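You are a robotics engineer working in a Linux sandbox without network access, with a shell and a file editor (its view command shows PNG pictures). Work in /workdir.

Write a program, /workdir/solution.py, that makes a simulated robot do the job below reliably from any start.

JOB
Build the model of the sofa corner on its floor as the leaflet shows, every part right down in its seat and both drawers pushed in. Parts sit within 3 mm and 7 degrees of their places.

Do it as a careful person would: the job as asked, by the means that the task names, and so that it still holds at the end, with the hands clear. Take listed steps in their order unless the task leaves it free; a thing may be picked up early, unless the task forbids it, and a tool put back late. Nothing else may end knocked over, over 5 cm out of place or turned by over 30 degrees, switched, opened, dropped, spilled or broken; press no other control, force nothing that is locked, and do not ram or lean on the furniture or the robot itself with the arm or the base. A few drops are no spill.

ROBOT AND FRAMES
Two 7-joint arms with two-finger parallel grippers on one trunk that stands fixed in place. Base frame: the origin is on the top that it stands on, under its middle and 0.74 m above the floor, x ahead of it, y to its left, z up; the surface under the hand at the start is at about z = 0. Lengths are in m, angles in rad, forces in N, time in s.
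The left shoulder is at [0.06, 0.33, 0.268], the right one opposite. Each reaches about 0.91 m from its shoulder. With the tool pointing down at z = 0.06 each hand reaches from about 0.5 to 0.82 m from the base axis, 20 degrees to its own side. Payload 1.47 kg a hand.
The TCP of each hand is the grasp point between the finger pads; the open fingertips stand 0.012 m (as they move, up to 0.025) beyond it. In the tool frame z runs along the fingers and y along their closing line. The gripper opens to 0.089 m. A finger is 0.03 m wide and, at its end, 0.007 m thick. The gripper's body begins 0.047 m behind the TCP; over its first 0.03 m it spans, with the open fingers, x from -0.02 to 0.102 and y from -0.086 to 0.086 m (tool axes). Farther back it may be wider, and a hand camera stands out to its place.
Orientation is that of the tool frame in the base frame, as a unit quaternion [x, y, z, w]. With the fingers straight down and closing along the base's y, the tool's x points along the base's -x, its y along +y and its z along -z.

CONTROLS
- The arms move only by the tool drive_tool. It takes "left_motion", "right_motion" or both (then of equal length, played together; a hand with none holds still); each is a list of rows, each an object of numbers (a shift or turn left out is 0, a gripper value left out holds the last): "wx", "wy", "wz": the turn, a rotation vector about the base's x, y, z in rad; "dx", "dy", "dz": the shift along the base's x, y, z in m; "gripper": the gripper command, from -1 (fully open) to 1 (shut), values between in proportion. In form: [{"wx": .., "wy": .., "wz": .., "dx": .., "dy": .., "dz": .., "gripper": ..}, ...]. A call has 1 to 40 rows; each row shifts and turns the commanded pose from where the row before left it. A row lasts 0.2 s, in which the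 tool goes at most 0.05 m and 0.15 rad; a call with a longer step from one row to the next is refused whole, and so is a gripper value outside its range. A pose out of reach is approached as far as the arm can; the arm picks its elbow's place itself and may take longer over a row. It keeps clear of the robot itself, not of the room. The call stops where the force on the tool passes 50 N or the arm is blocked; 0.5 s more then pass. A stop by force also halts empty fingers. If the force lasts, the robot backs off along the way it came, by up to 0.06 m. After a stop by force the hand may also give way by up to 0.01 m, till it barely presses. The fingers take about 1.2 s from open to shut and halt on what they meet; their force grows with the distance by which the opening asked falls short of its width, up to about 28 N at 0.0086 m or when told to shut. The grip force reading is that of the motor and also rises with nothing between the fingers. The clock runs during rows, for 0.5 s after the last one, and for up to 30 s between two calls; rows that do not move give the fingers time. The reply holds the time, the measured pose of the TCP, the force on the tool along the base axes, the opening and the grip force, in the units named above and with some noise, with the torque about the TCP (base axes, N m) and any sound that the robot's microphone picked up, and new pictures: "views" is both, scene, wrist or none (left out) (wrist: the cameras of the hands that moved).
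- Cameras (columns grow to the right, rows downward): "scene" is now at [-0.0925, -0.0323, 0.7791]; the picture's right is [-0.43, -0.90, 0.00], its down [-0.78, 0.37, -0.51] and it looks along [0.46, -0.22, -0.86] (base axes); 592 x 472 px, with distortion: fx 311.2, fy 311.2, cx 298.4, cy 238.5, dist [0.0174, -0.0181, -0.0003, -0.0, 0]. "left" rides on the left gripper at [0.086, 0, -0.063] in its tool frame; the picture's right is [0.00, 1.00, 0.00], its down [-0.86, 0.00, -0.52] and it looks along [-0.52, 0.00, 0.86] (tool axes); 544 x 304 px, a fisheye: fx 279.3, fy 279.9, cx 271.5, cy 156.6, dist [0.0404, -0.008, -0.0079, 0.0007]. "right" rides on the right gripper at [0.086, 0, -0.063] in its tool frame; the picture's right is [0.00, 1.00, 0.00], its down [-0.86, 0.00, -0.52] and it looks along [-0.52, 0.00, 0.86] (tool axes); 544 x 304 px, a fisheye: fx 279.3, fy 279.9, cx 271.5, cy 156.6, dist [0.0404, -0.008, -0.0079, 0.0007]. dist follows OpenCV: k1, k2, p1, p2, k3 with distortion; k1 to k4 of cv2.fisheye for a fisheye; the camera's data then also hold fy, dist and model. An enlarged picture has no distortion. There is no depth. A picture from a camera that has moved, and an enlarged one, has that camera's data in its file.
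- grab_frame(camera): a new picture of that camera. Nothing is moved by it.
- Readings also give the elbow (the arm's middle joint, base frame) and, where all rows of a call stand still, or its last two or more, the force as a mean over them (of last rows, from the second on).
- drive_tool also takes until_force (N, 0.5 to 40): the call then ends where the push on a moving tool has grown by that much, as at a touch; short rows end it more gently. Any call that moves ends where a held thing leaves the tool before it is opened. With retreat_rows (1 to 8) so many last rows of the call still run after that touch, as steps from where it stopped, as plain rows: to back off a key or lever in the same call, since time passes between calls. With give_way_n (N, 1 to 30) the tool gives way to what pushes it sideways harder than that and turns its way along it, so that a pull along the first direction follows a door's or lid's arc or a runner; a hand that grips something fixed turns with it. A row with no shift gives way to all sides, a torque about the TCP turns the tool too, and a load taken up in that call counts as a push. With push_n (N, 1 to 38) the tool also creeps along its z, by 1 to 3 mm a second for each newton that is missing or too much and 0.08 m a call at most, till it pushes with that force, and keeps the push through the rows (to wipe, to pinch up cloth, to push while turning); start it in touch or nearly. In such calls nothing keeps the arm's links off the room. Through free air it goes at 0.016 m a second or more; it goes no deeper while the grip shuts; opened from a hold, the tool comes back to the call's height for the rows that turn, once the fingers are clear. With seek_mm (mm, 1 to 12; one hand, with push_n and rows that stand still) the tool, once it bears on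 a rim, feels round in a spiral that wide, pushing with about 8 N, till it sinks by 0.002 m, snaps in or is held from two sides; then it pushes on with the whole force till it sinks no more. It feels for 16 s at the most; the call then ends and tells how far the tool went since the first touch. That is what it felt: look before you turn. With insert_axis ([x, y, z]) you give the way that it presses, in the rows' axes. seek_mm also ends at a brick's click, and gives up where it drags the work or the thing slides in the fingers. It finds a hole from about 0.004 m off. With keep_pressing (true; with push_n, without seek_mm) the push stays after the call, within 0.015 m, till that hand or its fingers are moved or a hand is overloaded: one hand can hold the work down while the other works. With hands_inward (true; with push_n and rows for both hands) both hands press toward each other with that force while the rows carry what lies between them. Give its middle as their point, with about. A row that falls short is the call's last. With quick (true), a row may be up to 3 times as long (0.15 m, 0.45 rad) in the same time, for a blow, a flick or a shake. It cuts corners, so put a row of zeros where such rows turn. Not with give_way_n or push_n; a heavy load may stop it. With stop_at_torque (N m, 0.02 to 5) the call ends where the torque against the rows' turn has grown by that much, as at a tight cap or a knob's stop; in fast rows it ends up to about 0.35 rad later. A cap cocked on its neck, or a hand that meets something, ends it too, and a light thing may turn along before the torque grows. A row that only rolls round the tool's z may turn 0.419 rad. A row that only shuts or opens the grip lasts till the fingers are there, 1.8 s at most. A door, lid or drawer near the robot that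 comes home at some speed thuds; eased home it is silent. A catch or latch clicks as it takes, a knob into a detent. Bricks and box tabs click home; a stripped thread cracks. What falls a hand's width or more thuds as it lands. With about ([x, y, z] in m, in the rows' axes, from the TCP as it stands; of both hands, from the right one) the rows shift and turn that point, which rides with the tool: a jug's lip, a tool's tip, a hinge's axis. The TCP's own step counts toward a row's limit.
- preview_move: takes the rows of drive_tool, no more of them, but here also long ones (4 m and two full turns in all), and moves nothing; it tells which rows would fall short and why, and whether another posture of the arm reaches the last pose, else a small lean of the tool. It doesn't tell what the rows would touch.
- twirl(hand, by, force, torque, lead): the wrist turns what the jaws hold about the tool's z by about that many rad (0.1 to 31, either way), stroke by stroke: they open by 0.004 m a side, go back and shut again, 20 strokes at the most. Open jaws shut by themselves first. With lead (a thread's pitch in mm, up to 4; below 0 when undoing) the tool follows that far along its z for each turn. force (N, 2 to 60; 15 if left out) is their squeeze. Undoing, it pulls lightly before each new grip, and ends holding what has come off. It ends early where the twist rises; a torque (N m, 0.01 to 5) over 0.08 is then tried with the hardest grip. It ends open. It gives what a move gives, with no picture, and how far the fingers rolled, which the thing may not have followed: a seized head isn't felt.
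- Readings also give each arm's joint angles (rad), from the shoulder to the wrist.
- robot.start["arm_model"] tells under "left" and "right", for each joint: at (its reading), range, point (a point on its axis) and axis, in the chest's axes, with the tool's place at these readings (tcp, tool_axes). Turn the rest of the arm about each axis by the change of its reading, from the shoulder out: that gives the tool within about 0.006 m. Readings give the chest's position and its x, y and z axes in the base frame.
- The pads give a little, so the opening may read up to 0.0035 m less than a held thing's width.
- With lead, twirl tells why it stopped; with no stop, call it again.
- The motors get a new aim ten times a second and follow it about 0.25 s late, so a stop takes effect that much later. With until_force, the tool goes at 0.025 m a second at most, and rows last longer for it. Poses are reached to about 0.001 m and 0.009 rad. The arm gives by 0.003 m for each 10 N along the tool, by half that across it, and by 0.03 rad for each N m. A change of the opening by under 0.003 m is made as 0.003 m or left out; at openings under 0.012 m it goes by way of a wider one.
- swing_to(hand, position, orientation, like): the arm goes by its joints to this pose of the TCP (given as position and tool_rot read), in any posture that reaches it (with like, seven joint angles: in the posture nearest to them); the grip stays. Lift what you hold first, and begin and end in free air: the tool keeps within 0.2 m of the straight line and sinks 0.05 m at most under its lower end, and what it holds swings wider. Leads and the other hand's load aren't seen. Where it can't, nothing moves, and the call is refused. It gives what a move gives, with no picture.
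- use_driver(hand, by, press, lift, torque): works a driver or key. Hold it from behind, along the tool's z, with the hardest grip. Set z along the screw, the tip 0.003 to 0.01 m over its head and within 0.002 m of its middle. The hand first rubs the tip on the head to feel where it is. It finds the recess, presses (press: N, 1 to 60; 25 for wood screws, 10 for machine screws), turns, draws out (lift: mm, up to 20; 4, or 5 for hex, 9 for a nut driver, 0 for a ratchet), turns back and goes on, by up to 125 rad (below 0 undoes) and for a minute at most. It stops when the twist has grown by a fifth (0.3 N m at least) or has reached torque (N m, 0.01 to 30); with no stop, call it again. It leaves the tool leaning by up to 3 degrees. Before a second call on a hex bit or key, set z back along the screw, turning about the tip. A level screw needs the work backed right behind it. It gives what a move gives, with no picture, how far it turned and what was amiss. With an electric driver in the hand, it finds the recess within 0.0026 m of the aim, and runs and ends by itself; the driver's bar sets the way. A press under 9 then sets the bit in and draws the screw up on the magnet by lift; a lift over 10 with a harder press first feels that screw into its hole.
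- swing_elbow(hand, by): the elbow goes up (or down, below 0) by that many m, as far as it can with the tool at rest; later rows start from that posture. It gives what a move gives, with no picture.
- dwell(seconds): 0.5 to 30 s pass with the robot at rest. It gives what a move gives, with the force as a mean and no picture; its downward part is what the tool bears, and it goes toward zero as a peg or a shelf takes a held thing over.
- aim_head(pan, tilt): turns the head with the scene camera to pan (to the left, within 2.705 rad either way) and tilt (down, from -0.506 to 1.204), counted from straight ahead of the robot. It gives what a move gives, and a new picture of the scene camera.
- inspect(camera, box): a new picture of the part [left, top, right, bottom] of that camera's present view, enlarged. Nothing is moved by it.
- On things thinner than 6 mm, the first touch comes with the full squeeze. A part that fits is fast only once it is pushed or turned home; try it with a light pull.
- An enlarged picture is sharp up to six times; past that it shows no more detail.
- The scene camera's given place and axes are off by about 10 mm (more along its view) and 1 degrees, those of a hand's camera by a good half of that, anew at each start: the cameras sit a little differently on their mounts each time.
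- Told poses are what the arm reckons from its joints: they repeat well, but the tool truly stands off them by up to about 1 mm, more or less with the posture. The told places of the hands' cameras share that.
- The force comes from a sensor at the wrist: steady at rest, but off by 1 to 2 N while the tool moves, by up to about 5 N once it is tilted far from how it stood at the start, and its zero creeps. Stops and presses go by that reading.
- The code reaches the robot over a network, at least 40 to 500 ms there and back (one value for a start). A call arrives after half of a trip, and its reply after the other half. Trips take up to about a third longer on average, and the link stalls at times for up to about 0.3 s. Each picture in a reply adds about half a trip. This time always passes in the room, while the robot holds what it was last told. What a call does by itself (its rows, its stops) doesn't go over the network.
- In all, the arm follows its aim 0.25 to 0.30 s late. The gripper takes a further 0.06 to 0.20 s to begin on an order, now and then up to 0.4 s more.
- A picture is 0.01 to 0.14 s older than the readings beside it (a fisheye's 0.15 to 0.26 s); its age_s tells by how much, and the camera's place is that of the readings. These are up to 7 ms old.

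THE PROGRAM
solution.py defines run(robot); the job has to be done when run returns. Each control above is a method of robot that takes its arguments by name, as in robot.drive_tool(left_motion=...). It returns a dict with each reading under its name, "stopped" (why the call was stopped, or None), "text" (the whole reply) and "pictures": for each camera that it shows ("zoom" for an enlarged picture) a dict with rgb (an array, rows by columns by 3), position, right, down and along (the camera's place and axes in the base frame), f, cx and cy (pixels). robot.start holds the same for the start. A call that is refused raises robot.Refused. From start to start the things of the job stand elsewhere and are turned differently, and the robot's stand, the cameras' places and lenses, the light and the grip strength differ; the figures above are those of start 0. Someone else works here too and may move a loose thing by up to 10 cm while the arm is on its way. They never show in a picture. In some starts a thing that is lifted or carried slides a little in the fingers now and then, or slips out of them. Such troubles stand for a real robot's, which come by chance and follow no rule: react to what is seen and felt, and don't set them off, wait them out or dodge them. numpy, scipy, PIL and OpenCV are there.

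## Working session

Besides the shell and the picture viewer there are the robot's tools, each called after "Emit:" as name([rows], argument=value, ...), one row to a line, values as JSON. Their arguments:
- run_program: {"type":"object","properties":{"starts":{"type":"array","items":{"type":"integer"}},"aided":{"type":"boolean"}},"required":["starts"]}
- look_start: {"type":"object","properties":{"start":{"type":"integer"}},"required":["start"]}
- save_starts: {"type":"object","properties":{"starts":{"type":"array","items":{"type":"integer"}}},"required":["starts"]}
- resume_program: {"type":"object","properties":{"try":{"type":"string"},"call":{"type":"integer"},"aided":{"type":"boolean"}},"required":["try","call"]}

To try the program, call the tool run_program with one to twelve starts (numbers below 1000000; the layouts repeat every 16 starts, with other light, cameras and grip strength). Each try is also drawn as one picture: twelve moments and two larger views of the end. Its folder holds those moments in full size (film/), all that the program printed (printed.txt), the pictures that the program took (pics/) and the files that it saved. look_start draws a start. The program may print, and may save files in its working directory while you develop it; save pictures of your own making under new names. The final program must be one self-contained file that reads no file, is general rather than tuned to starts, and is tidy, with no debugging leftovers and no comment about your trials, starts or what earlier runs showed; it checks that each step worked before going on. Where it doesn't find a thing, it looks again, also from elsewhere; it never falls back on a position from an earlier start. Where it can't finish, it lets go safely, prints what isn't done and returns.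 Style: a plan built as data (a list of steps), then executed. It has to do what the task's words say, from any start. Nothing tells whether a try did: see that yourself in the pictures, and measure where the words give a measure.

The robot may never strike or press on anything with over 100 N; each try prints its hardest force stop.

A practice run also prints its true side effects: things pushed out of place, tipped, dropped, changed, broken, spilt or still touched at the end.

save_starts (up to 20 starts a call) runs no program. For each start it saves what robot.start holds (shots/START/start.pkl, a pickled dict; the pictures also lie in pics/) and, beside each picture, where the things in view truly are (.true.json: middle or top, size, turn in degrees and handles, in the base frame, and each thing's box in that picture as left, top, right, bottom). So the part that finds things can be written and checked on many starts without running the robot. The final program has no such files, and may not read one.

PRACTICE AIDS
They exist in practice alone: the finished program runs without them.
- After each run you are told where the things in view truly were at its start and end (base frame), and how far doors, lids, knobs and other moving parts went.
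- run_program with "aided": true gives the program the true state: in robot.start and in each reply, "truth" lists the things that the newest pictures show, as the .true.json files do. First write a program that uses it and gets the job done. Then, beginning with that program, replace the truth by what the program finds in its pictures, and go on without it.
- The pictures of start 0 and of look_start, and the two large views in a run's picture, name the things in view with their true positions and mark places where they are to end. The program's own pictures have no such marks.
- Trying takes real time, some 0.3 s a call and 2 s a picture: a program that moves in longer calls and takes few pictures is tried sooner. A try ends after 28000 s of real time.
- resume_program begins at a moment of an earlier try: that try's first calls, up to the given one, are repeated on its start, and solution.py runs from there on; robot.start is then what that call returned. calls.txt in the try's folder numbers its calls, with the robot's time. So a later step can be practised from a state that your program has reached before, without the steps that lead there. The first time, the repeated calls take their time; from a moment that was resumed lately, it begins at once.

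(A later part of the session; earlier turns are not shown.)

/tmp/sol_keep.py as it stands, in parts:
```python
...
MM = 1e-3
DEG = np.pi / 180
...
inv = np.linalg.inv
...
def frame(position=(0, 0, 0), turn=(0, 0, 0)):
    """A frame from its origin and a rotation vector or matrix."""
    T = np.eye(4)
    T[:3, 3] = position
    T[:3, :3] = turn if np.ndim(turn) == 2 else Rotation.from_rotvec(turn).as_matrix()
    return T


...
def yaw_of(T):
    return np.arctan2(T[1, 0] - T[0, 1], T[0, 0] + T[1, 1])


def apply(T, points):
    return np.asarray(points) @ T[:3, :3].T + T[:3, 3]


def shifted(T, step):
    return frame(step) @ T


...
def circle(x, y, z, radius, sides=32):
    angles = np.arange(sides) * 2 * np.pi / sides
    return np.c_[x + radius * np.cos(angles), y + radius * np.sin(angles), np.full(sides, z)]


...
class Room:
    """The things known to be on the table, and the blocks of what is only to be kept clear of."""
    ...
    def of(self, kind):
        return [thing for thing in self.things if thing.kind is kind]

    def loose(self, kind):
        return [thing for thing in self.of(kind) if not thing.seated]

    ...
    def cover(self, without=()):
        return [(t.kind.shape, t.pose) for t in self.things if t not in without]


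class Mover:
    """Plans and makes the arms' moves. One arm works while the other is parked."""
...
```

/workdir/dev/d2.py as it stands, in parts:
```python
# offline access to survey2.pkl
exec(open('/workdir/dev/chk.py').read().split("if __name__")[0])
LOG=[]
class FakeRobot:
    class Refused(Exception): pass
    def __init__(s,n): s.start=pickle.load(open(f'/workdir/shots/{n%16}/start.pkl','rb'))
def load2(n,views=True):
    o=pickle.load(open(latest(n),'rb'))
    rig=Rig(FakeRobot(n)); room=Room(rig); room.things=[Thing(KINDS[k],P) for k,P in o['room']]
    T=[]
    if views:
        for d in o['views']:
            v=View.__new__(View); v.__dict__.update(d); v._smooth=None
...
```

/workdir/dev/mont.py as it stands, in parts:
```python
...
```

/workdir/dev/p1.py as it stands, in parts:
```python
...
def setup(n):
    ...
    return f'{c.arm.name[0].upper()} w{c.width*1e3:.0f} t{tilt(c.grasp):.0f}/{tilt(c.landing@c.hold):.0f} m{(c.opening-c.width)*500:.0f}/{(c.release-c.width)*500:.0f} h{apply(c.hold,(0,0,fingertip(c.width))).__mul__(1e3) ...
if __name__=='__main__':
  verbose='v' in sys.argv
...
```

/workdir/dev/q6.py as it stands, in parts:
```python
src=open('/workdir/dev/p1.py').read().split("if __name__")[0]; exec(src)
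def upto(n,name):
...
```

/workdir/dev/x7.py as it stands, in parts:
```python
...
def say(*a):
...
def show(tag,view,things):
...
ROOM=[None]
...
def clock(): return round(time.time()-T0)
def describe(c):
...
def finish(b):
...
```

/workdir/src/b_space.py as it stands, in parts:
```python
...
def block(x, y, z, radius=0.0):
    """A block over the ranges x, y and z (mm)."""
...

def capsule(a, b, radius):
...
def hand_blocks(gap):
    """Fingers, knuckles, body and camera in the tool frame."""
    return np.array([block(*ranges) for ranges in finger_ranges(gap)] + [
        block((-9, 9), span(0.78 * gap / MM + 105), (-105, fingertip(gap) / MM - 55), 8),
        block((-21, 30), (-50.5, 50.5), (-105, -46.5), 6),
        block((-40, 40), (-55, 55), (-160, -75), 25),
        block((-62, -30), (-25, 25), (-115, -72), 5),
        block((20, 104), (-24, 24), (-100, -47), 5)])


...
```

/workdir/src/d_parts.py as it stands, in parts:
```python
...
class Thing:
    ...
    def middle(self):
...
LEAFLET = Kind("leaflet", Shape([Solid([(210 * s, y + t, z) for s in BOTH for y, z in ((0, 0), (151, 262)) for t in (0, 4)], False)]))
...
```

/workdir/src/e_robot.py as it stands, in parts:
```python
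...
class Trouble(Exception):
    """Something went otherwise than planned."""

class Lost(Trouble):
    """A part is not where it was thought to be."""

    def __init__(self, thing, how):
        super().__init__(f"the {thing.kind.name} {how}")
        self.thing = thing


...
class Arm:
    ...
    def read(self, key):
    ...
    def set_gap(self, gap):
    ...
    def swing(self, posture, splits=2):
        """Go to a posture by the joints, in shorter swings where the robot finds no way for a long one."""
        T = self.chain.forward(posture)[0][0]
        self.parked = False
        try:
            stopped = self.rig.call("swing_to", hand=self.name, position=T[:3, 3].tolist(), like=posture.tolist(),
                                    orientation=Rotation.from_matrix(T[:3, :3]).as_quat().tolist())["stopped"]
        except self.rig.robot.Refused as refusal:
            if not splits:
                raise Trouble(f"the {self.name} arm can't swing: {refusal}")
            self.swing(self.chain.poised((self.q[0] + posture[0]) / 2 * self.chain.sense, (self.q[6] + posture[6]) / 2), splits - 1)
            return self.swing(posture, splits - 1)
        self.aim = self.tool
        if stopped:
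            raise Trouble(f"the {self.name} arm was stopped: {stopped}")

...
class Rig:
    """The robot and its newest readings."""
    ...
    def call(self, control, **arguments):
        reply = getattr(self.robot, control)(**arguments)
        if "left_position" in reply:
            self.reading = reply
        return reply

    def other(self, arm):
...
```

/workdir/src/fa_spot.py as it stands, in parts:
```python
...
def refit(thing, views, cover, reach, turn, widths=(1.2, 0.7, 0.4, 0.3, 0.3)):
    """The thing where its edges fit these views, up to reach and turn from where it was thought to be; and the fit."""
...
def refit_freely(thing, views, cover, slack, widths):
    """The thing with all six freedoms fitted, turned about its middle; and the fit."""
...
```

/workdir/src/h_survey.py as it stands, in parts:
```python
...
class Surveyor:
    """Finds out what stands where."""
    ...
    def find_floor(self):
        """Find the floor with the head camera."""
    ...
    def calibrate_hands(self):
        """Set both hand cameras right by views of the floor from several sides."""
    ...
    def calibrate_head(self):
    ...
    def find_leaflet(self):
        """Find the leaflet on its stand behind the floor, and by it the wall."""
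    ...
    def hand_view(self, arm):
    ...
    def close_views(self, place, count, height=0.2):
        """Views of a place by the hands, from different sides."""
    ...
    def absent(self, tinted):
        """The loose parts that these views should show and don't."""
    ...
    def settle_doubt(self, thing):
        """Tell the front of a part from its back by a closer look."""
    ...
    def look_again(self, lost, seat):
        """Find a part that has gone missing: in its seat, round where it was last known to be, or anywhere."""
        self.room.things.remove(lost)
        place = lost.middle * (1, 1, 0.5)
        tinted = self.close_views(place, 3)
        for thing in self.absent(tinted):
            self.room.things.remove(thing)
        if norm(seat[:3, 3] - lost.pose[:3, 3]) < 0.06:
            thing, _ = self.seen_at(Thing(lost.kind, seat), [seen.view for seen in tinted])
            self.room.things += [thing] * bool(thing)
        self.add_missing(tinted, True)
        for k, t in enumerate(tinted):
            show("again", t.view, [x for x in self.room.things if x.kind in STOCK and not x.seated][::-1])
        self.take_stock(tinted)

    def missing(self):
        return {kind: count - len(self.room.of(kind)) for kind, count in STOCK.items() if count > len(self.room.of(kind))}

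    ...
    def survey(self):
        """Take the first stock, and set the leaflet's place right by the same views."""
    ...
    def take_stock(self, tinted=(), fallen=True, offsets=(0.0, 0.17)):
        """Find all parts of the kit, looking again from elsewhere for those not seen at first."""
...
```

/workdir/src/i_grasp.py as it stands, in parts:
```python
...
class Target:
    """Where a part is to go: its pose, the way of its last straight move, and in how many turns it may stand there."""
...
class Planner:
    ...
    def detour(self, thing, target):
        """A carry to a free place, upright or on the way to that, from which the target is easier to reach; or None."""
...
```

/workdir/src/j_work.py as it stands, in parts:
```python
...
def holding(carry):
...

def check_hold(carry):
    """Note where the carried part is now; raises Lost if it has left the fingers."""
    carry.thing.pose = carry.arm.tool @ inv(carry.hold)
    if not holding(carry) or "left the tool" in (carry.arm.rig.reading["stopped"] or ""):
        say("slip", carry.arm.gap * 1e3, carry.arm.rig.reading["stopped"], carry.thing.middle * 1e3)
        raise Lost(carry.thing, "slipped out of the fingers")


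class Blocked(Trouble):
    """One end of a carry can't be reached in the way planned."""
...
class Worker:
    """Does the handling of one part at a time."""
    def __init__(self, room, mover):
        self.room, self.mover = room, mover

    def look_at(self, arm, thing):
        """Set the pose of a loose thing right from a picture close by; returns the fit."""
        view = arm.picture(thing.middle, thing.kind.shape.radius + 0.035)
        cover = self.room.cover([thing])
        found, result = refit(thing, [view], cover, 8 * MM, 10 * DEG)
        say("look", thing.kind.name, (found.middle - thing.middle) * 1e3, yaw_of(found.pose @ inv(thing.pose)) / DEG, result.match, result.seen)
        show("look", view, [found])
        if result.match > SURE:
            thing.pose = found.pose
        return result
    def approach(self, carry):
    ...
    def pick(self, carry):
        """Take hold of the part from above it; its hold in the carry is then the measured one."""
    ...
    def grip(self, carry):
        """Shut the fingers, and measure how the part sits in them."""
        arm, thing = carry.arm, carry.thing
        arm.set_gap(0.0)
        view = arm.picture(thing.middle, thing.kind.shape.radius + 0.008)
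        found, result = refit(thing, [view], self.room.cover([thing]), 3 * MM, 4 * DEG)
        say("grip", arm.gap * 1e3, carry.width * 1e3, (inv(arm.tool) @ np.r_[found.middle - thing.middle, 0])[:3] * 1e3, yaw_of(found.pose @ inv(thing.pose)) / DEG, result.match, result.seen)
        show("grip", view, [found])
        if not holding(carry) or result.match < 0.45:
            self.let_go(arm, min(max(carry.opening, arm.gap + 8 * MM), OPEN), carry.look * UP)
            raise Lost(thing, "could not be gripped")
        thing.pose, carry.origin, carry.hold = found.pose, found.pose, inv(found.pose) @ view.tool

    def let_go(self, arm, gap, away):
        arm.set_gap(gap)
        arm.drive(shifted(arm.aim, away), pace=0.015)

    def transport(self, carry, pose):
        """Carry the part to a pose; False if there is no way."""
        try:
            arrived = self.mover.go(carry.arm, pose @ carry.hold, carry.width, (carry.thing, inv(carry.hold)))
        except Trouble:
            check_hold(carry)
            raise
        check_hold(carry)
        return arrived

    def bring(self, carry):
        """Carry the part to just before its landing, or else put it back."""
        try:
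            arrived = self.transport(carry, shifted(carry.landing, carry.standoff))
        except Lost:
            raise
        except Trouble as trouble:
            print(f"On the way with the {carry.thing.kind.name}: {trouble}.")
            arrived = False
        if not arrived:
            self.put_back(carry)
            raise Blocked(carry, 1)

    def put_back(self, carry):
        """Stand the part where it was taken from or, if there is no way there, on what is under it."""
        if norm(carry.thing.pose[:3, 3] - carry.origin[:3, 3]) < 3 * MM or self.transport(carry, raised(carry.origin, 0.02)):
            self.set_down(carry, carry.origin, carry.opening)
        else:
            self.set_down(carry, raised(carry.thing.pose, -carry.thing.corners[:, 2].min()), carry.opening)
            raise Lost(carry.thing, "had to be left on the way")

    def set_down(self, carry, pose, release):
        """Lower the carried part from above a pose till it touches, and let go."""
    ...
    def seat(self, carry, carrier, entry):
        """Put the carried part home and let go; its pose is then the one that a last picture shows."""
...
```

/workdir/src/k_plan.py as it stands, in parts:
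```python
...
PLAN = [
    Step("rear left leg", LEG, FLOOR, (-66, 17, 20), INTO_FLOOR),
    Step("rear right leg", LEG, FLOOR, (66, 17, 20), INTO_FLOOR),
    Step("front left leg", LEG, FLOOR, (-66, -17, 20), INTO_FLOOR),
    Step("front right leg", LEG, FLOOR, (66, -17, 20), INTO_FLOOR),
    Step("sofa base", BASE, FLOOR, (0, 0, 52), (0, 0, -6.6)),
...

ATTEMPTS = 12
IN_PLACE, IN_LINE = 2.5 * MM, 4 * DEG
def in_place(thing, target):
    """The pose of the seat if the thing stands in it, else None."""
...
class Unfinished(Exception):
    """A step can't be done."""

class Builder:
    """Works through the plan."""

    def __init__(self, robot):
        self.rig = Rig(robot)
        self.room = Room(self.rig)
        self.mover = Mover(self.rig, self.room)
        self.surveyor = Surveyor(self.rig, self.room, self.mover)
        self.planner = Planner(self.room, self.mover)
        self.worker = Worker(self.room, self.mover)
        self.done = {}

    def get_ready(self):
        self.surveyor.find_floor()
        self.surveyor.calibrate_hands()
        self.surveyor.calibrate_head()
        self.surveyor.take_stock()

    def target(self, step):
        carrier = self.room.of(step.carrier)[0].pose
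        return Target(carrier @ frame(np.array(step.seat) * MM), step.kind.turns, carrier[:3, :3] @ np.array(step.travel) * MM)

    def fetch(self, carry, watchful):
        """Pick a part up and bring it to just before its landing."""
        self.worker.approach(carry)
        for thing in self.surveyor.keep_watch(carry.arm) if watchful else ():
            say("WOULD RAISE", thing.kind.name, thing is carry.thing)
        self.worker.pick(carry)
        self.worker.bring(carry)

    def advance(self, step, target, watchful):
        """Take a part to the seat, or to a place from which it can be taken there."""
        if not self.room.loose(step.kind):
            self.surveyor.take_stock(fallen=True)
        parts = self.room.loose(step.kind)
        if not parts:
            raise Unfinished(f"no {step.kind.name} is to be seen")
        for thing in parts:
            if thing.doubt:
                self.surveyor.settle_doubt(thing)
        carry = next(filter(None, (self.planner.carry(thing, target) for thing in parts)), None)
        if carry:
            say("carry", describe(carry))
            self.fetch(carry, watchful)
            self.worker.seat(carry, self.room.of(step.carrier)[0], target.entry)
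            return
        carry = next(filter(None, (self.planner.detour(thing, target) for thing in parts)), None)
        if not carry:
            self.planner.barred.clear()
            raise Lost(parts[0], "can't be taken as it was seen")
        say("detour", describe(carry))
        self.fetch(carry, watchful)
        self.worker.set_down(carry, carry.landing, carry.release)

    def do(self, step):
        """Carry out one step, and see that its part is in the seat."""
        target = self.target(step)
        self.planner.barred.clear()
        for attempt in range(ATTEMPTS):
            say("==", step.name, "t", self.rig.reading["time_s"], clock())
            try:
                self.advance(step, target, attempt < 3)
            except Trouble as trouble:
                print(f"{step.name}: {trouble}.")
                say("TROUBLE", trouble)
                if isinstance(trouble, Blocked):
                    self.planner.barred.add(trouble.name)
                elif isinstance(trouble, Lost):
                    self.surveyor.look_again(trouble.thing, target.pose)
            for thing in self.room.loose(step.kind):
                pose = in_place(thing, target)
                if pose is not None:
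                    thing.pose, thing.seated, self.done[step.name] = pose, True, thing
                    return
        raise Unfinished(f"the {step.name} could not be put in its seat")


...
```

View /workdir/pics/m.png

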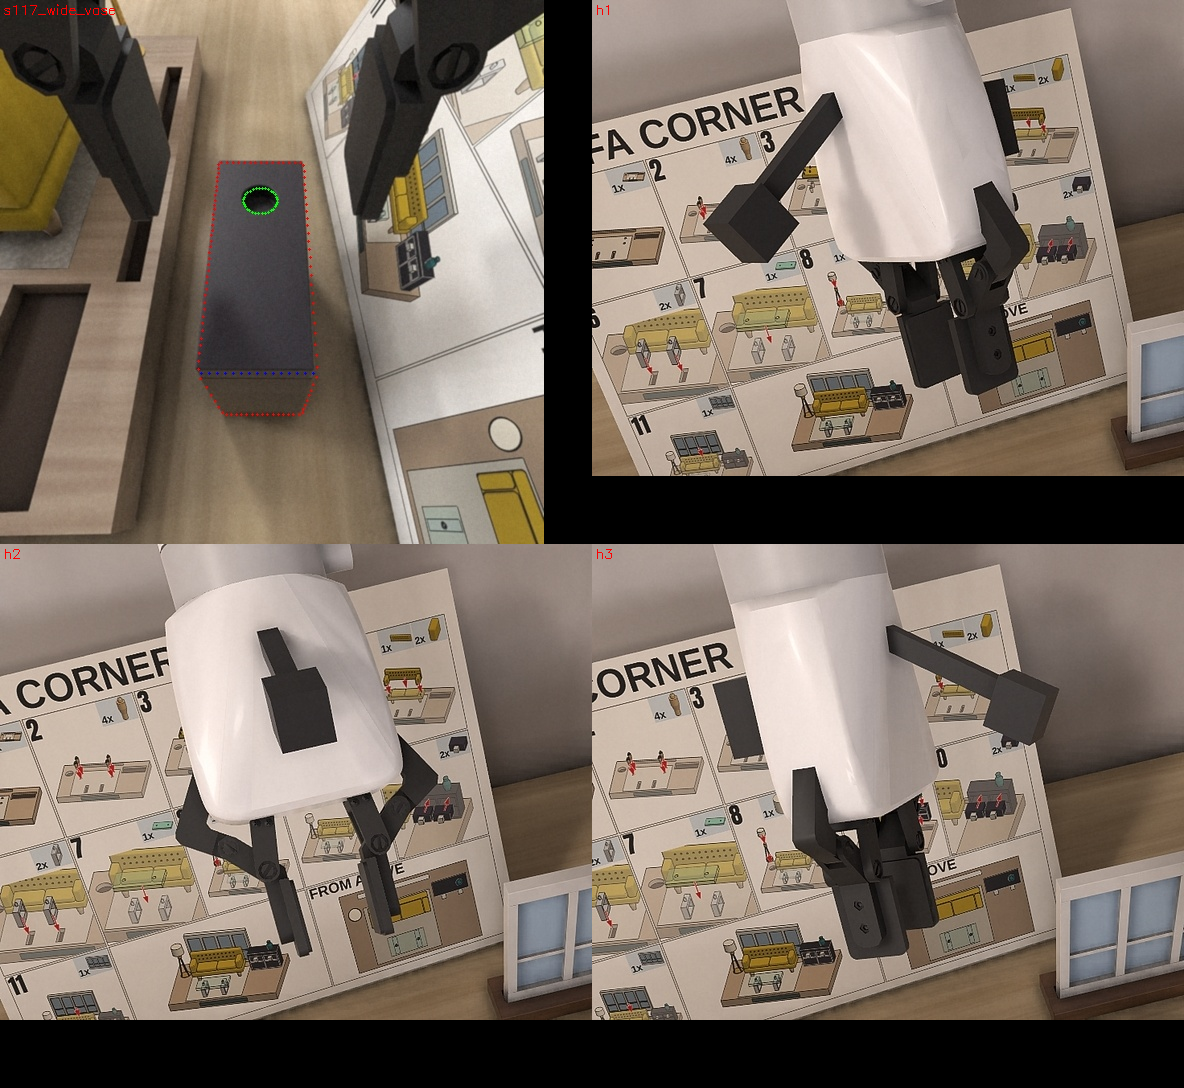

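```bash
cd /workdir && python - <<'E'
def sub(f,a,b):
    s=open(f).read(); assert s.count(a)==1,(f,a,s.count(a)); open(f,'w').write(s.replace(a,b))
sub('src/b_space.py','''        block((20, 104), (-24, 24), (-100, -47), 5)])''','''        capsule((0.03, 0, -0.13), (0.08, 0, -0.075), 0.01),
        block((68, 104), (-16, 16), (-82, -45), 4)])''')
sub('src/e_robot.py','''class Lost(Trouble):''','''class Refusal(Trouble):
    """The robot would not carry out a call."""


class Lost(Trouble):''')
sub('src/e_robot.py','''        except self.rig.robot.Refused as refusal:
            if not splits:
                raise Trouble(f"the {self.name} arm can't swing: {refusal}")
''','''        except Refusal:
            if not splits:
                raise
''')
sub('src/e_robot.py','''        reply = getattr(self.robot, control)(**arguments)
''','''        try:
            reply = getattr(self.robot, control)(**arguments)
        except self.robot.Refused as refusal:
            raise Refusal(f"{control} was refused: {refusal}") from refusal
''')
s=open('src/k_plan.py').read()
a=s.index('class Builder:')
s=s[:a]+'''class Builder:
    """Works through the plan."""

    def __init__(self, robot):
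        self.rig = Rig(robot)
        self.room = Room(self.rig)
        self.mover = Mover(self.rig, self.room)
        self.surveyor = Surveyor(self.rig, self.room, self.mover)
        self.planner = Planner(self.room, self.mover)
        self.worker = Worker(self.room, self.mover)
        self.done = {}          # for each step that is done, the part in its seat
        self.lost = []          # parts to be looked for before anything else is done

    def get_ready(self):
        self.surveyor.find_floor()
        self.surveyor.calibrate_hands()
        self.surveyor.calibrate_head()
        self.surveyor.find_leaflet()
        self.surveyor.survey()

    def target(self, step):
        carrier = self.room.of(step.carrier)[0].pose
        return Target(carrier @ frame(np.array(step.seat) * MM), step.kind.turns, carrier[:3, :3] @ np.array(step.travel) * MM)

    def fetch(self, carry, watchful):
        """Pick a part up and bring it to just before its landing."""
        self.worker.approach(carry)
        for thing in self.surveyor.absent([self.surveyor.hand_view(carry.arm)]) if watchful else ():
            raise Lost(thing, "has been moved")
        self.worker.pick(carry)
        self.worker.bring(carry)

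    def advance(self, step, target, watchful):
        """Take a part to the seat, or to a place from which it can be taken there."""
        if not self.room.loose(step.kind):
            self.surveyor.take_stock()
        parts = self.room.loose(step.kind)
        if not parts:
            raise Unfinished(f"no {step.kind.name} is to be seen")
        for thing in parts:
            if thing.doubt:
                self.surveyor.settle_doubt(thing)
        carry = next(filter(None, (self.planner.carry(thing, target) for thing in parts)), None)
        if carry:
            say("carry", describe(carry))
            self.fetch(carry, watchful)
            self.worker.seat(carry, self.room.of(step.carrier)[0], target.entry)
            return
        carry = next(filter(None, (self.planner.detour(thing, target) for thing in parts)), None)
        if not carry:
            self.planner.barred.clear()
            raise Lost(parts[0], "can't be taken as it was seen")
        say("detour", describe(carry), "to", carry.landing[:3, 3] * 1e3, carry.landing[2, :3])
        self.fetch(carry, watchful)
        self.worker.set_down(carry, carry.landing, carry.release)

    def note_if_done(self, step, target):
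        for thing in self.room.loose(step.kind):
            pose = in_place(thing, target)
            if pose is not None and not self.lost:
                thing.pose, thing.seated, self.done[step.name] = pose, True, thing
                return True
        return False

    def do(self, step):
        """Carry out one step, and see that its part is in the seat."""
        target = self.target(step)
        self.planner.barred.clear()
        for attempt in range(ATTEMPTS):
            if self.note_if_done(step, target):
                return
            say("==", step.name, "t", self.rig.reading["time_s"], clock())
            try:
                self.worker.free_hand()
                if self.lost:
                    self.surveyor.look_again(self.lost.pop(), target.pose)
                else:
                    self.advance(step, target, attempt < 6)
            except Trouble as trouble:
                print(f"{step.name}: {trouble}.")
                say("TROUBLE", trouble)
                if isinstance(trouble, Blocked):
                    self.planner.barred.add(trouble.name)
                elif isinstance(trouble, Lost):
                    self.lost.append(trouble.thing)
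        raise Unfinished(f"the {step.name} could not be put in its seat")

    def review(self):
        """Look the model over, and take the parts that have left their seats off the list of what is done."""
        for thing in self.surveyor.unseated():
            name = next(name for name, part in self.done.items() if part is thing)
            print(f"{name}: it is no longer in its seat.")
            del self.done[name]
            self.lost.append(thing)

    @property
    def undone(self):
        return [step for step in PLAN if step.name not in self.done]

    def build(self):
        self.get_ready()
        for _ in range(ROUNDS):
            for step in self.undone:
                self.do(step)
            self.review()
            if not self.undone:
                return

    def withdraw(self):
        """Put down what is held, and take both hands away from the work."""
        for action in (self.worker.free_hand, self.mover.park_both):
            try:
                action()
            except Trouble as trouble:
                print(f"While withdrawing: {trouble}.")


def run(robot):
    builder = Builder(robot)
    ROOM[0] = builder.room
    try:
        builder.build()
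    except (Trouble, Unfinished) as trouble:
        print(f"Stopped: {trouble}.")
    builder.withdraw()
    finish(builder)
    undone = ", ".join(step.name for step in builder.undone)
    print(f"Not done: {undone}." if undone else "The model is built.")
'''
s=s.replace('ATTEMPTS = 12','ATTEMPTS, ROUNDS = 20, 3')
open('src/k_plan.py','w').write(s)

sub('src/j_work.py','''        self.room, self.mover = room, mover

    def look_at''','''        self.room, self.mover = room, mover
        self.carry = None       # the carry under way, from shutting the fingers to opening them

    def free_hand(self):
        """Put back what a hand still holds after a mishap."""
        carry, self.carry = self.carry, None
        if carry and holding(carry):
            check_hold(carry)
            self.put_back(carry)

    def look_at''')
sub('src/j_work.py','''inv(found.pose) @ view.tool

    def let_go(self, arm, gap, away):
        arm.set_gap(gap)
''','''inv(found.pose) @ view.tool
        self.carry = carry

    def let_go(self, arm, gap, away):
        arm.set_gap(gap)
        self.carry = None
''')
s=open('src/j_work.py').read()
a=s.index('    def bring('); b=s.index('    def put_back')
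s=s[:a]+'''    def bring(self, carry):
        """Carry the part to just before its landing."""
        if not self.transport(carry, shifted(carry.landing, carry.standoff)):
            raise Blocked(carry, 1)

'''+s[b:]
s=s.replace('''        except Trouble:
            check_hold(carry)
            raise
        check_hold(carry)
        return arrived
''','''        except Trouble as trouble:
            print(f"On the way with the {carry.thing.kind.name}: {trouble}.")
            arrived = False
        check_hold(carry)
        return arrived
''')
s=s.replace('''            check_hold(carry)
            self.put_back(carry)
            raise Blocked(carry, 1)
        thing.pose = carry.landing''','''            raise Blocked(carry, 1)
        thing.pose = carry.landing''')
open('src/j_work.py','w').write(s)

sub('src/h_survey.py','''    def missing(self):''','''    def unseated(self):
        """The seated parts that views of the model should show and don't."""
        floor, gone = self.room.floor, []
        views = [seen.view for x in (-0.07, 0.1) for seen in self.close_views(apply(floor.pose, (x, -0.02, 0.07)), 3, 0.24)]
        for thing in [thing for thing in self.room.things if thing.seated]:
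            results = [refit_freely(thing, [view], self.room.cover([thing]), (1.5 * MM, 0.01), (2, 1.3, 1))[1] for view in views]
            say("review", thing.kind.name, *(f"{r.match:.2f}/{r.seen:.2f}" for r in results))
        for view in views:
            show("review", view, [thing for thing in self.room.things if thing.seated])
        return gone

    def missing(self):''')
sub('src/h_survey.py','''        self.room.things.remove(lost)
''','''        self.room.things = [thing for thing in self.room.things if thing is not lost]
''')
E
python dev/build.py dev/x7.py; cat > dev/q9.py <<'E'
# refit the stored leaflets with all survey views
exec(open('/workdir/dev/d2.py').read())
for n in range(16):
    rig,room,T=load2(n)
    o=pickle.load(open(f'/workdir/dev/set/room{n}.pkl','rb'))
    k=[i for i,(name,P) in enumerate(o) if name=='leaflet'][0]; L=Thing(LEAFLET,o[k][1]); views=[t.view for t in T]
    t0=time.time()
    a,r=refit(L,views,(),0.05,5*DEG,(8,5,4)); b,r=refit(a,views,(),0.012,3*DEG,(8,5,4))
    F=dict(o)['floor']; rel=inv(F)@b.pose
    print(n,(b.middle-L.middle)*1e3,round(r.match,2),'rel',rel[:2,3]*1e3,round(yaw_of(rel)/DEG,1),'floor',F[:2,3]*1e3,round(time.time()-t0,1))
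    o[k]=('leaflet',b.pose); pickle.dump(o,open(f'/workdir/dev/set/room{n}.pkl','wb'))
E
python dev/q9.py
```

```text
2235 lines
0 [-29.5   23.44   0.  ] 0.92 rel [-15.22 165.86] -4.0 floor [ 340.06 -219.67] 2.2
1 [-19.68  18.66   0.  ] 0.97 rel [-38.9  173.49] 2.4 floor [ 340.27 -220.33] 1.0
2 [ 10.03 -12.74  -0.  ] 0.93 rel [ 65.68 196.34] -0.5 floor [ 339.77 -220.12] 1.0
3 [-6.65  6.44  0.  ] 0.93 rel [ 50.84 190.87] -0.8 floor [339.94 -19.63] 0.9
4 [-5.03 -2.11 -0.  ] 0.9 rel [108.49 187.64] 4.1 floor [340.88  79.74] 2.1
5 [-18.82 -21.26  -0.  ] 0.92 rel [-31.12 199.93] -0.6 floor [ 290.15 -269.58] 1.1
6 [ -1.31 -16.22   0.  ] 0.93 rel [ 47.2  185.41] 3.8 floor [ 340.34 -219.85] 1.1
7 [-30.27   8.79  -0.  ] 0.89 rel [ 25.91 199.57] 0.4 floor [339.85 -19.57] 2.0
8 [-11.35  15.15  -0.  ] 0.9 rel [ 86.21 186.56] -1.0 floor [ 339.77 -219.6 ] 1.0
9 [  1.18 -10.33  -0.  ] 0.93 rel [ 44.18 185.73] 1.3 floor [ 339.4  -220.17] 1.2
10 [-43.   24.4  -0. ] 0.9 rel [ 28.37 191.66] 0.0 floor [ 340.3  -219.87] 2.0
11 [  9.83 -10.14   0.  ] 0.94 rel [-11.67 190.32] -2.9 floor [ 339.92 -219.71] 1.2
12 [-29.47 -30.77   0.  ] 0.93 rel [ 48.28 200.88] -0.4 floor [339.91  30.59] 1.1
13 [-24.93   6.71  -0.  ] 0.94 rel [ 53.68 171.98] 1.2 floor [ 340.54 -118.42] 1.1
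14 [ 8.73 -0.18  0.  ] 0.93 rel [ 14.06 194.51] -1.7 floor [ 340.36 -219.74] 1.0
15 [11.11  0.96  0.  ] 0.92 rel [ 64.1  196.39] -0.1 floor [ 341.04 -119.59] 1.1
```

```bash
cd /workdir && (python dev/p1.py 0 1 2 3 4 5 6 7 > /tmp/p_a.txt 2>&1 &  python dev/p1.py 8 9 10 11 12 13 14 15 > /tmp/p_b.txt 2>&1; wait); cat /tmp/p_a.txt /tmp/p_b.txt | grep "done\|FAIL\|DETOUR\|Error\|error" | cut -c1-190
```

```text
   0 right drawer DETOUR [ 0.63 -0.59] R w43 t-15/-15 m9/9 h[0, -2, 8] so14 to [ 0.31 -0.54] R w12 t-0/-0 m9/9 h[0, -30, 3] so47 21.4s
0 done 65 s
1 done 34 s
2 done 32 s
   3 front right leg DETOUR [0.12 0.23] R w13 t15/15 m9/9 h[0, 2, 19] so14 to [0.46 0.27] L w13 t-0/-0 m9/9 h[0, 0, 18] so22 22.4s
3 done 93 s
4 done 37 s
   5 right trestle DETOUR [ 0.17 -0.53] R w48 t-0/-0 m9/9 h[0, 0, 13] so14 to [ 0.37 -0.03] R w48 t45/45 m9/9 h[8, 0, 30] so22 7.6s
   5 left drawer DETOUR [ 0.27 -0.69] R w43 t-0/-0 m9/9 h[0, 2, 6] so14 to [ 0.37 -0.03] R w12 t-0/-0 m9/9 h[0, -30, 3] so47 3.7s
   5 right drawer DETOUR [ 0.38 -0.74] R w43 t-0/-0 m9/9 h[0, 2, 6] so14 to [ 0.37 -0.03] R w12 t-0/-0 m9/9 h[0, -30, 3] so47 2.6s
5 done 48 s
   6 right drawer DETOUR [ 0.4  -0.61] R w43 t-0/-0 m9/9 h[0, 2, 6] so14 to [0.43 0.03] R w12 t-0/-0 m9/9 h[0, -30, 3] so47 2.6s
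6 done 75 s
7 done 36 s
   8 table top FAIL [ 0.38 -0.54] 9.5s
8 done 51 s
9 done 32 s
   10 front right leg DETOUR [ 0.16 -0.29] R w13 t-23/60 m9/9 h[0, -3, 19] so14 to [ 0.46 -0.18] R w13 t-0/-0 m9/9 h[0, 0, 18] so22 9.6s
   10 right trestle FAIL [ 0.12 -0.4 ] 16.7s
10 done 54 s
   11 right drawer DETOUR [ 0.36 -0.73] R w43 t-0/-0 m9/9 h[0, 2, 6] so14 to [0.43 0.03] R w12 t-0/-0 m9/9 h[0, -30, 3] so47 3.0s
11 done 38 s
12 done 34 s
13 done 37 s
14 done 35 s
15 done 38 s
```

```bash
cd /workdir && cat /tmp/p_a.txt /tmp/p_b.txt | grep -v "done\|FAIL\|DETOUR" | awk '{print}' | grep -v "t-*0/-*0 m9" | cut -c1-90 | head -70; cat dev/q6.py; python - <<'E'
exec(open('/workdir/dev/p1.py').read().split("if __name__")[0])
for n in (8,10):
    rig,room,mv,pl=setup(n)
    im=np.full((900,1400,3),255,np.uint8)
    def px(p): return np.c_[(0.15-p[:,1])*1300+100,(0.7-p[:,0])*1300].astype(np.int32)
    for t in room.things:
        for s in t.kind.shape.solids:
            cv2.polylines(im,[cv2.convexHull(px(apply(t.pose,s.corners)))],True,(0,0,0),1)
        cv2.putText(im,t.kind.name,tuple(px(t.middle[None])[0].tolist()),0,0.45,(0,0,255))
    cv2.circle(im,tuple(px(np.array([[0.06,-0.33]]))[0].tolist()),int(0.063*1300),(255,0,0))
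    cv2.imwrite(f'/tmp/top{n}.png',im)
E
rm -f pics/m.png; python dev/mont.py pics/m.png 1 0.7 /tmp/top8.png /tmp/top10.png
```

```text
   0 front right leg L w13 t15/15 m9/5 h[0, -2, 20] so22 4.4s
   0 sofa base L w58 t0/0 m5/9 h[0, 0, 3] so19 0.9s
   0 left trestle R w48 t-30/-30 m9/9 h[-13, 0, 22] so22 2.1s
   0 right trestle R w48 t-15/-15 m9/5 h[-4, 0, 21] so22 1.3s
   0 lampshade R w36 t-15/-15 m9/9 h[0, -6, 8] so24 2.2s
   1 sofa base L w58 t0/0 m5/9 h[0, 0, 3] so19 0.4s
   1 right seat pad R w41 t-15/-15 m9/9 h[8, 0, 8] so20 1.9s
   1 right armrest R w17 t-15/-15 m9/9 h[0, 6, 23] so56 1.3s
   1 left trestle R w48 t-15/-15 m9/5 h[-4, 0, 21] so22 2.0s
   1 right trestle R w48 t-30/-30 m9/5 h[8, 0, 26] so22 1.2s
   1 table top R w54 t0/0 m5/9 h[45, 0, 5] so21 0.8s
   2 left seat pad L w41 t0/0 m5/9 h[4, 0, 7] so20 1.1s
   2 right trestle R w48 t-30/-30 m9/9 h[8, 0, 22] so22 1.1s
   2 table top R w54 t-30/-30 m9/9 h[2, 0, 10] so21 0.5s
   3 sofa base R w58 t-0/-0 m5/9 h[0, 0, 4] so19 0.5s
   3 right trestle L w48 t-30/-30 m9/5 h[-4, 0, 29] so22 2.0s
   3 table top L w54 t-15/-15 m9/9 h[10, 0, 6] so21 0.7s
   3 lampshade R w36 t-30/-30 m9/9 h[0, -10, 13] so24 4.1s
   4 rear left leg L w13 t-30/-30 m9/9 h[0, -6, 25] so22 4.0s
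   4 right seat pad R w41 t15/15 m9/9 h[8, 0, 8] so20 1.6s
   4 left trestle L w48 t0/0 m5/9 h[0, 0, 27] so22 1.4s
   4 right trestle R w12 t-30/-30 m3/9 h[0, 17, 36] so22 2.2s
   4 table top L w54 t-15/-15 m9/9 h[10, 0, 6] so21 1.0s
   5 rear right leg L w13 t15/15 m9/9 h[0, 2, 21] so22 3.8s
   5 front left leg R w13 t-30/-30 m9/9 h[0, -2, 23] so22 6.2s
   5 front right leg R w13 t-30/-30 m9/9 h[0, -6, 25] so22 3.4s
   5 left trestle R w12 t15/15 m9/9 h[0, -2, 30] so22 1.4s
   5 table top R w54 t-30/-30 m9/9 h[2, 0, 10] so21 0.7s
   6 front right leg R w13 t-30/-30 m9/9 h[0, -9, 27] so22 11.6s
   6 right trestle R w48 t-30/-30 m9/9 h[8, 0, 22] so22 1.2s
   6 lamp stand R w12 t-15/-15 m9/9 h[0, -2, 83] so22 2.4s
   7 right seat pad L w41 t-0/-0 m5/9 h[4, 0, 7] so20 1.1s
   7 right armrest L w17 t-15/-15 m9/9 h[0, 6, 23] so56 1.2s
   7 right trestle R w12 t-30/-30 m9/9 h[0, 6, 27] so22 1.3s
   7 lamp stand R w12 t-30/-30 m9/9 h[0, -5, 83] so22 3.0s
   7 vase R w19 t-30/-30 m5/9 h[0, -5, 18] so19 8.8s
   8 rear left leg R w13 t15/15 m9/9 h[0, 2, 21] so22 3.4s
   8 left trestle R w48 t-15/-15 m9/5 h[4, 0, 21] so22 2.3s
   8 right trestle R w48 t-30/-30 m9/5 h[11, 0, 26] so22 1.2s
   9 rear left leg L w13 t-15/-15 m9/9 h[0, -2, 21] so22 3.3s
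   9 front left leg R w13 t-15/-15 m9/9 h[0, -2, 21] so22 4.7s
   9 left trestle R w48 t-15/-15 m9/9 h[1, 0, 18] so22 1.4s
   9 right trestle R w48 t-15/-15 m9/5 h[3, 0, 25] so22 1.7s
   9 table top R w54 t-30/-30 m9/9 h[2, 0, 10] so21 0.8s
   9 sideboard R w40 t0/0 m5/9 h[-44, 0, 55] so22 0.6s
   10 right seat pad R w41 t0/0 m5/9 h[12, 0, 5] so20 1.4s
   10 right armrest R w17 t-15/-15 m9/9 h[0, -6, 23] so56 1.7s
   11 left seat pad R w41 t0/0 m2/9 h[-4, 0, 7] so20 1.4s
   11 left armrest L w17 t-15/-15 m9/9 h[0, -6, 22] so56 1.1s
   11 left trestle R w48 t-15/-15 m9/5 h[4, 0, 21] so22 1.5s
   11 right trestle R w48 t-30/-30 m9/5 h[21, 0, 25] so22 1.2s
   12 rear left leg L w13 t-15/-15 m9/9 h[0, -2, 21] so22 2.9s
   12 sofa base R w58 t-0/-0 m5/9 h[0, 0, 4] so19 0.6s
   12 left seat pad L w64 t30/30 m9/3 h[0, -11, 11] so20 1.5s
   12 right trestle R w12 t-30/-30 m9/9 h[0, 6, 27] so22 1.8s
   12 lamp stand R w12 t-30/-30 m9/9 h[0, -5, 83] so22 3.8s
   13 rear left leg R w13 t-15/-15 m9/9 h[0, 7, 21] so22 6.6s
   13 front left leg R w13 t15/15 m9/9 h[0, 2, 21] so22 4.0s
   13 left seat pad L w41 t0/0 m2/9 h[32, 0, 7] so20 1.1s
   13 right trestle R w48 t15/15 m9/5 h[4, 0, 21] so22 1.3s
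   13 vase R w19 t-15/-15 m9/9 h[0, -9, 16] so19 2.3s
   14 rear right leg R w13 t-15/-15 m9/9 h[0, -2, 21] so22 3.6s
   14 left seat pad R w41 t-30/-30 m9/9 h[11, 0, 11] so20 1.3s
   14 right trestle R w48 t-30/-30 m9/5 h[6, 0, 26] so22 1.2s
   15 rear left leg L w13 t-15/-15 m9/9 h[0, -2, 21] so22 4.7s
   15 front left leg R w13 t-15/-15 m9/9 h[0, 2, 20] so22 6.2s
   15 left seat pad L w41 t15/15 m9/9 h[8, 0, 8] so20 1.5s
   15 right trestle R w48 t-30/-30 m9/9 h[8, 0, 22] so22 1.5s
   15 vase R w19 t-15/-15 m9/9 h[0, -9, 16] so19 2.0s
src=open('/workdir/dev/p1.py').read().split("if __name__")[0]; exec(src)
def upto(n,name):
    rig,room,mv,pl=setup(n)
    for st in PLAN:
        car=room.of(st.carrier)[0]
        tg=Target(car.pose@frame(np.array(st.seat)*MM),st.kind.turns,car.pose[:3,:3]@np.array(st.travel)*MM)
        if st.name==name: return rig,room,mv,pl,st,tg
        t=room.loose(st.kind)[0]; t.pose=tg.pose; t.seated=True
if __name__=='__main__':
    rig,room,mv,pl,st,tg=upto(int(sys.argv[1]),sys.argv[2])
    for th in room.loose(st.kind):
        print(th.middle*1e3,yaw_of(th.pose)/DEG)
        for c in itertools.islice(pl.options(th,tg),10):
            q=pl.reach_grasp(c); print('  ',desc(c),'camdir',(c.landing@c.hold)[:3,0].round(1),q is not None,q is not None and pl.reach_landing(c,q))
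```

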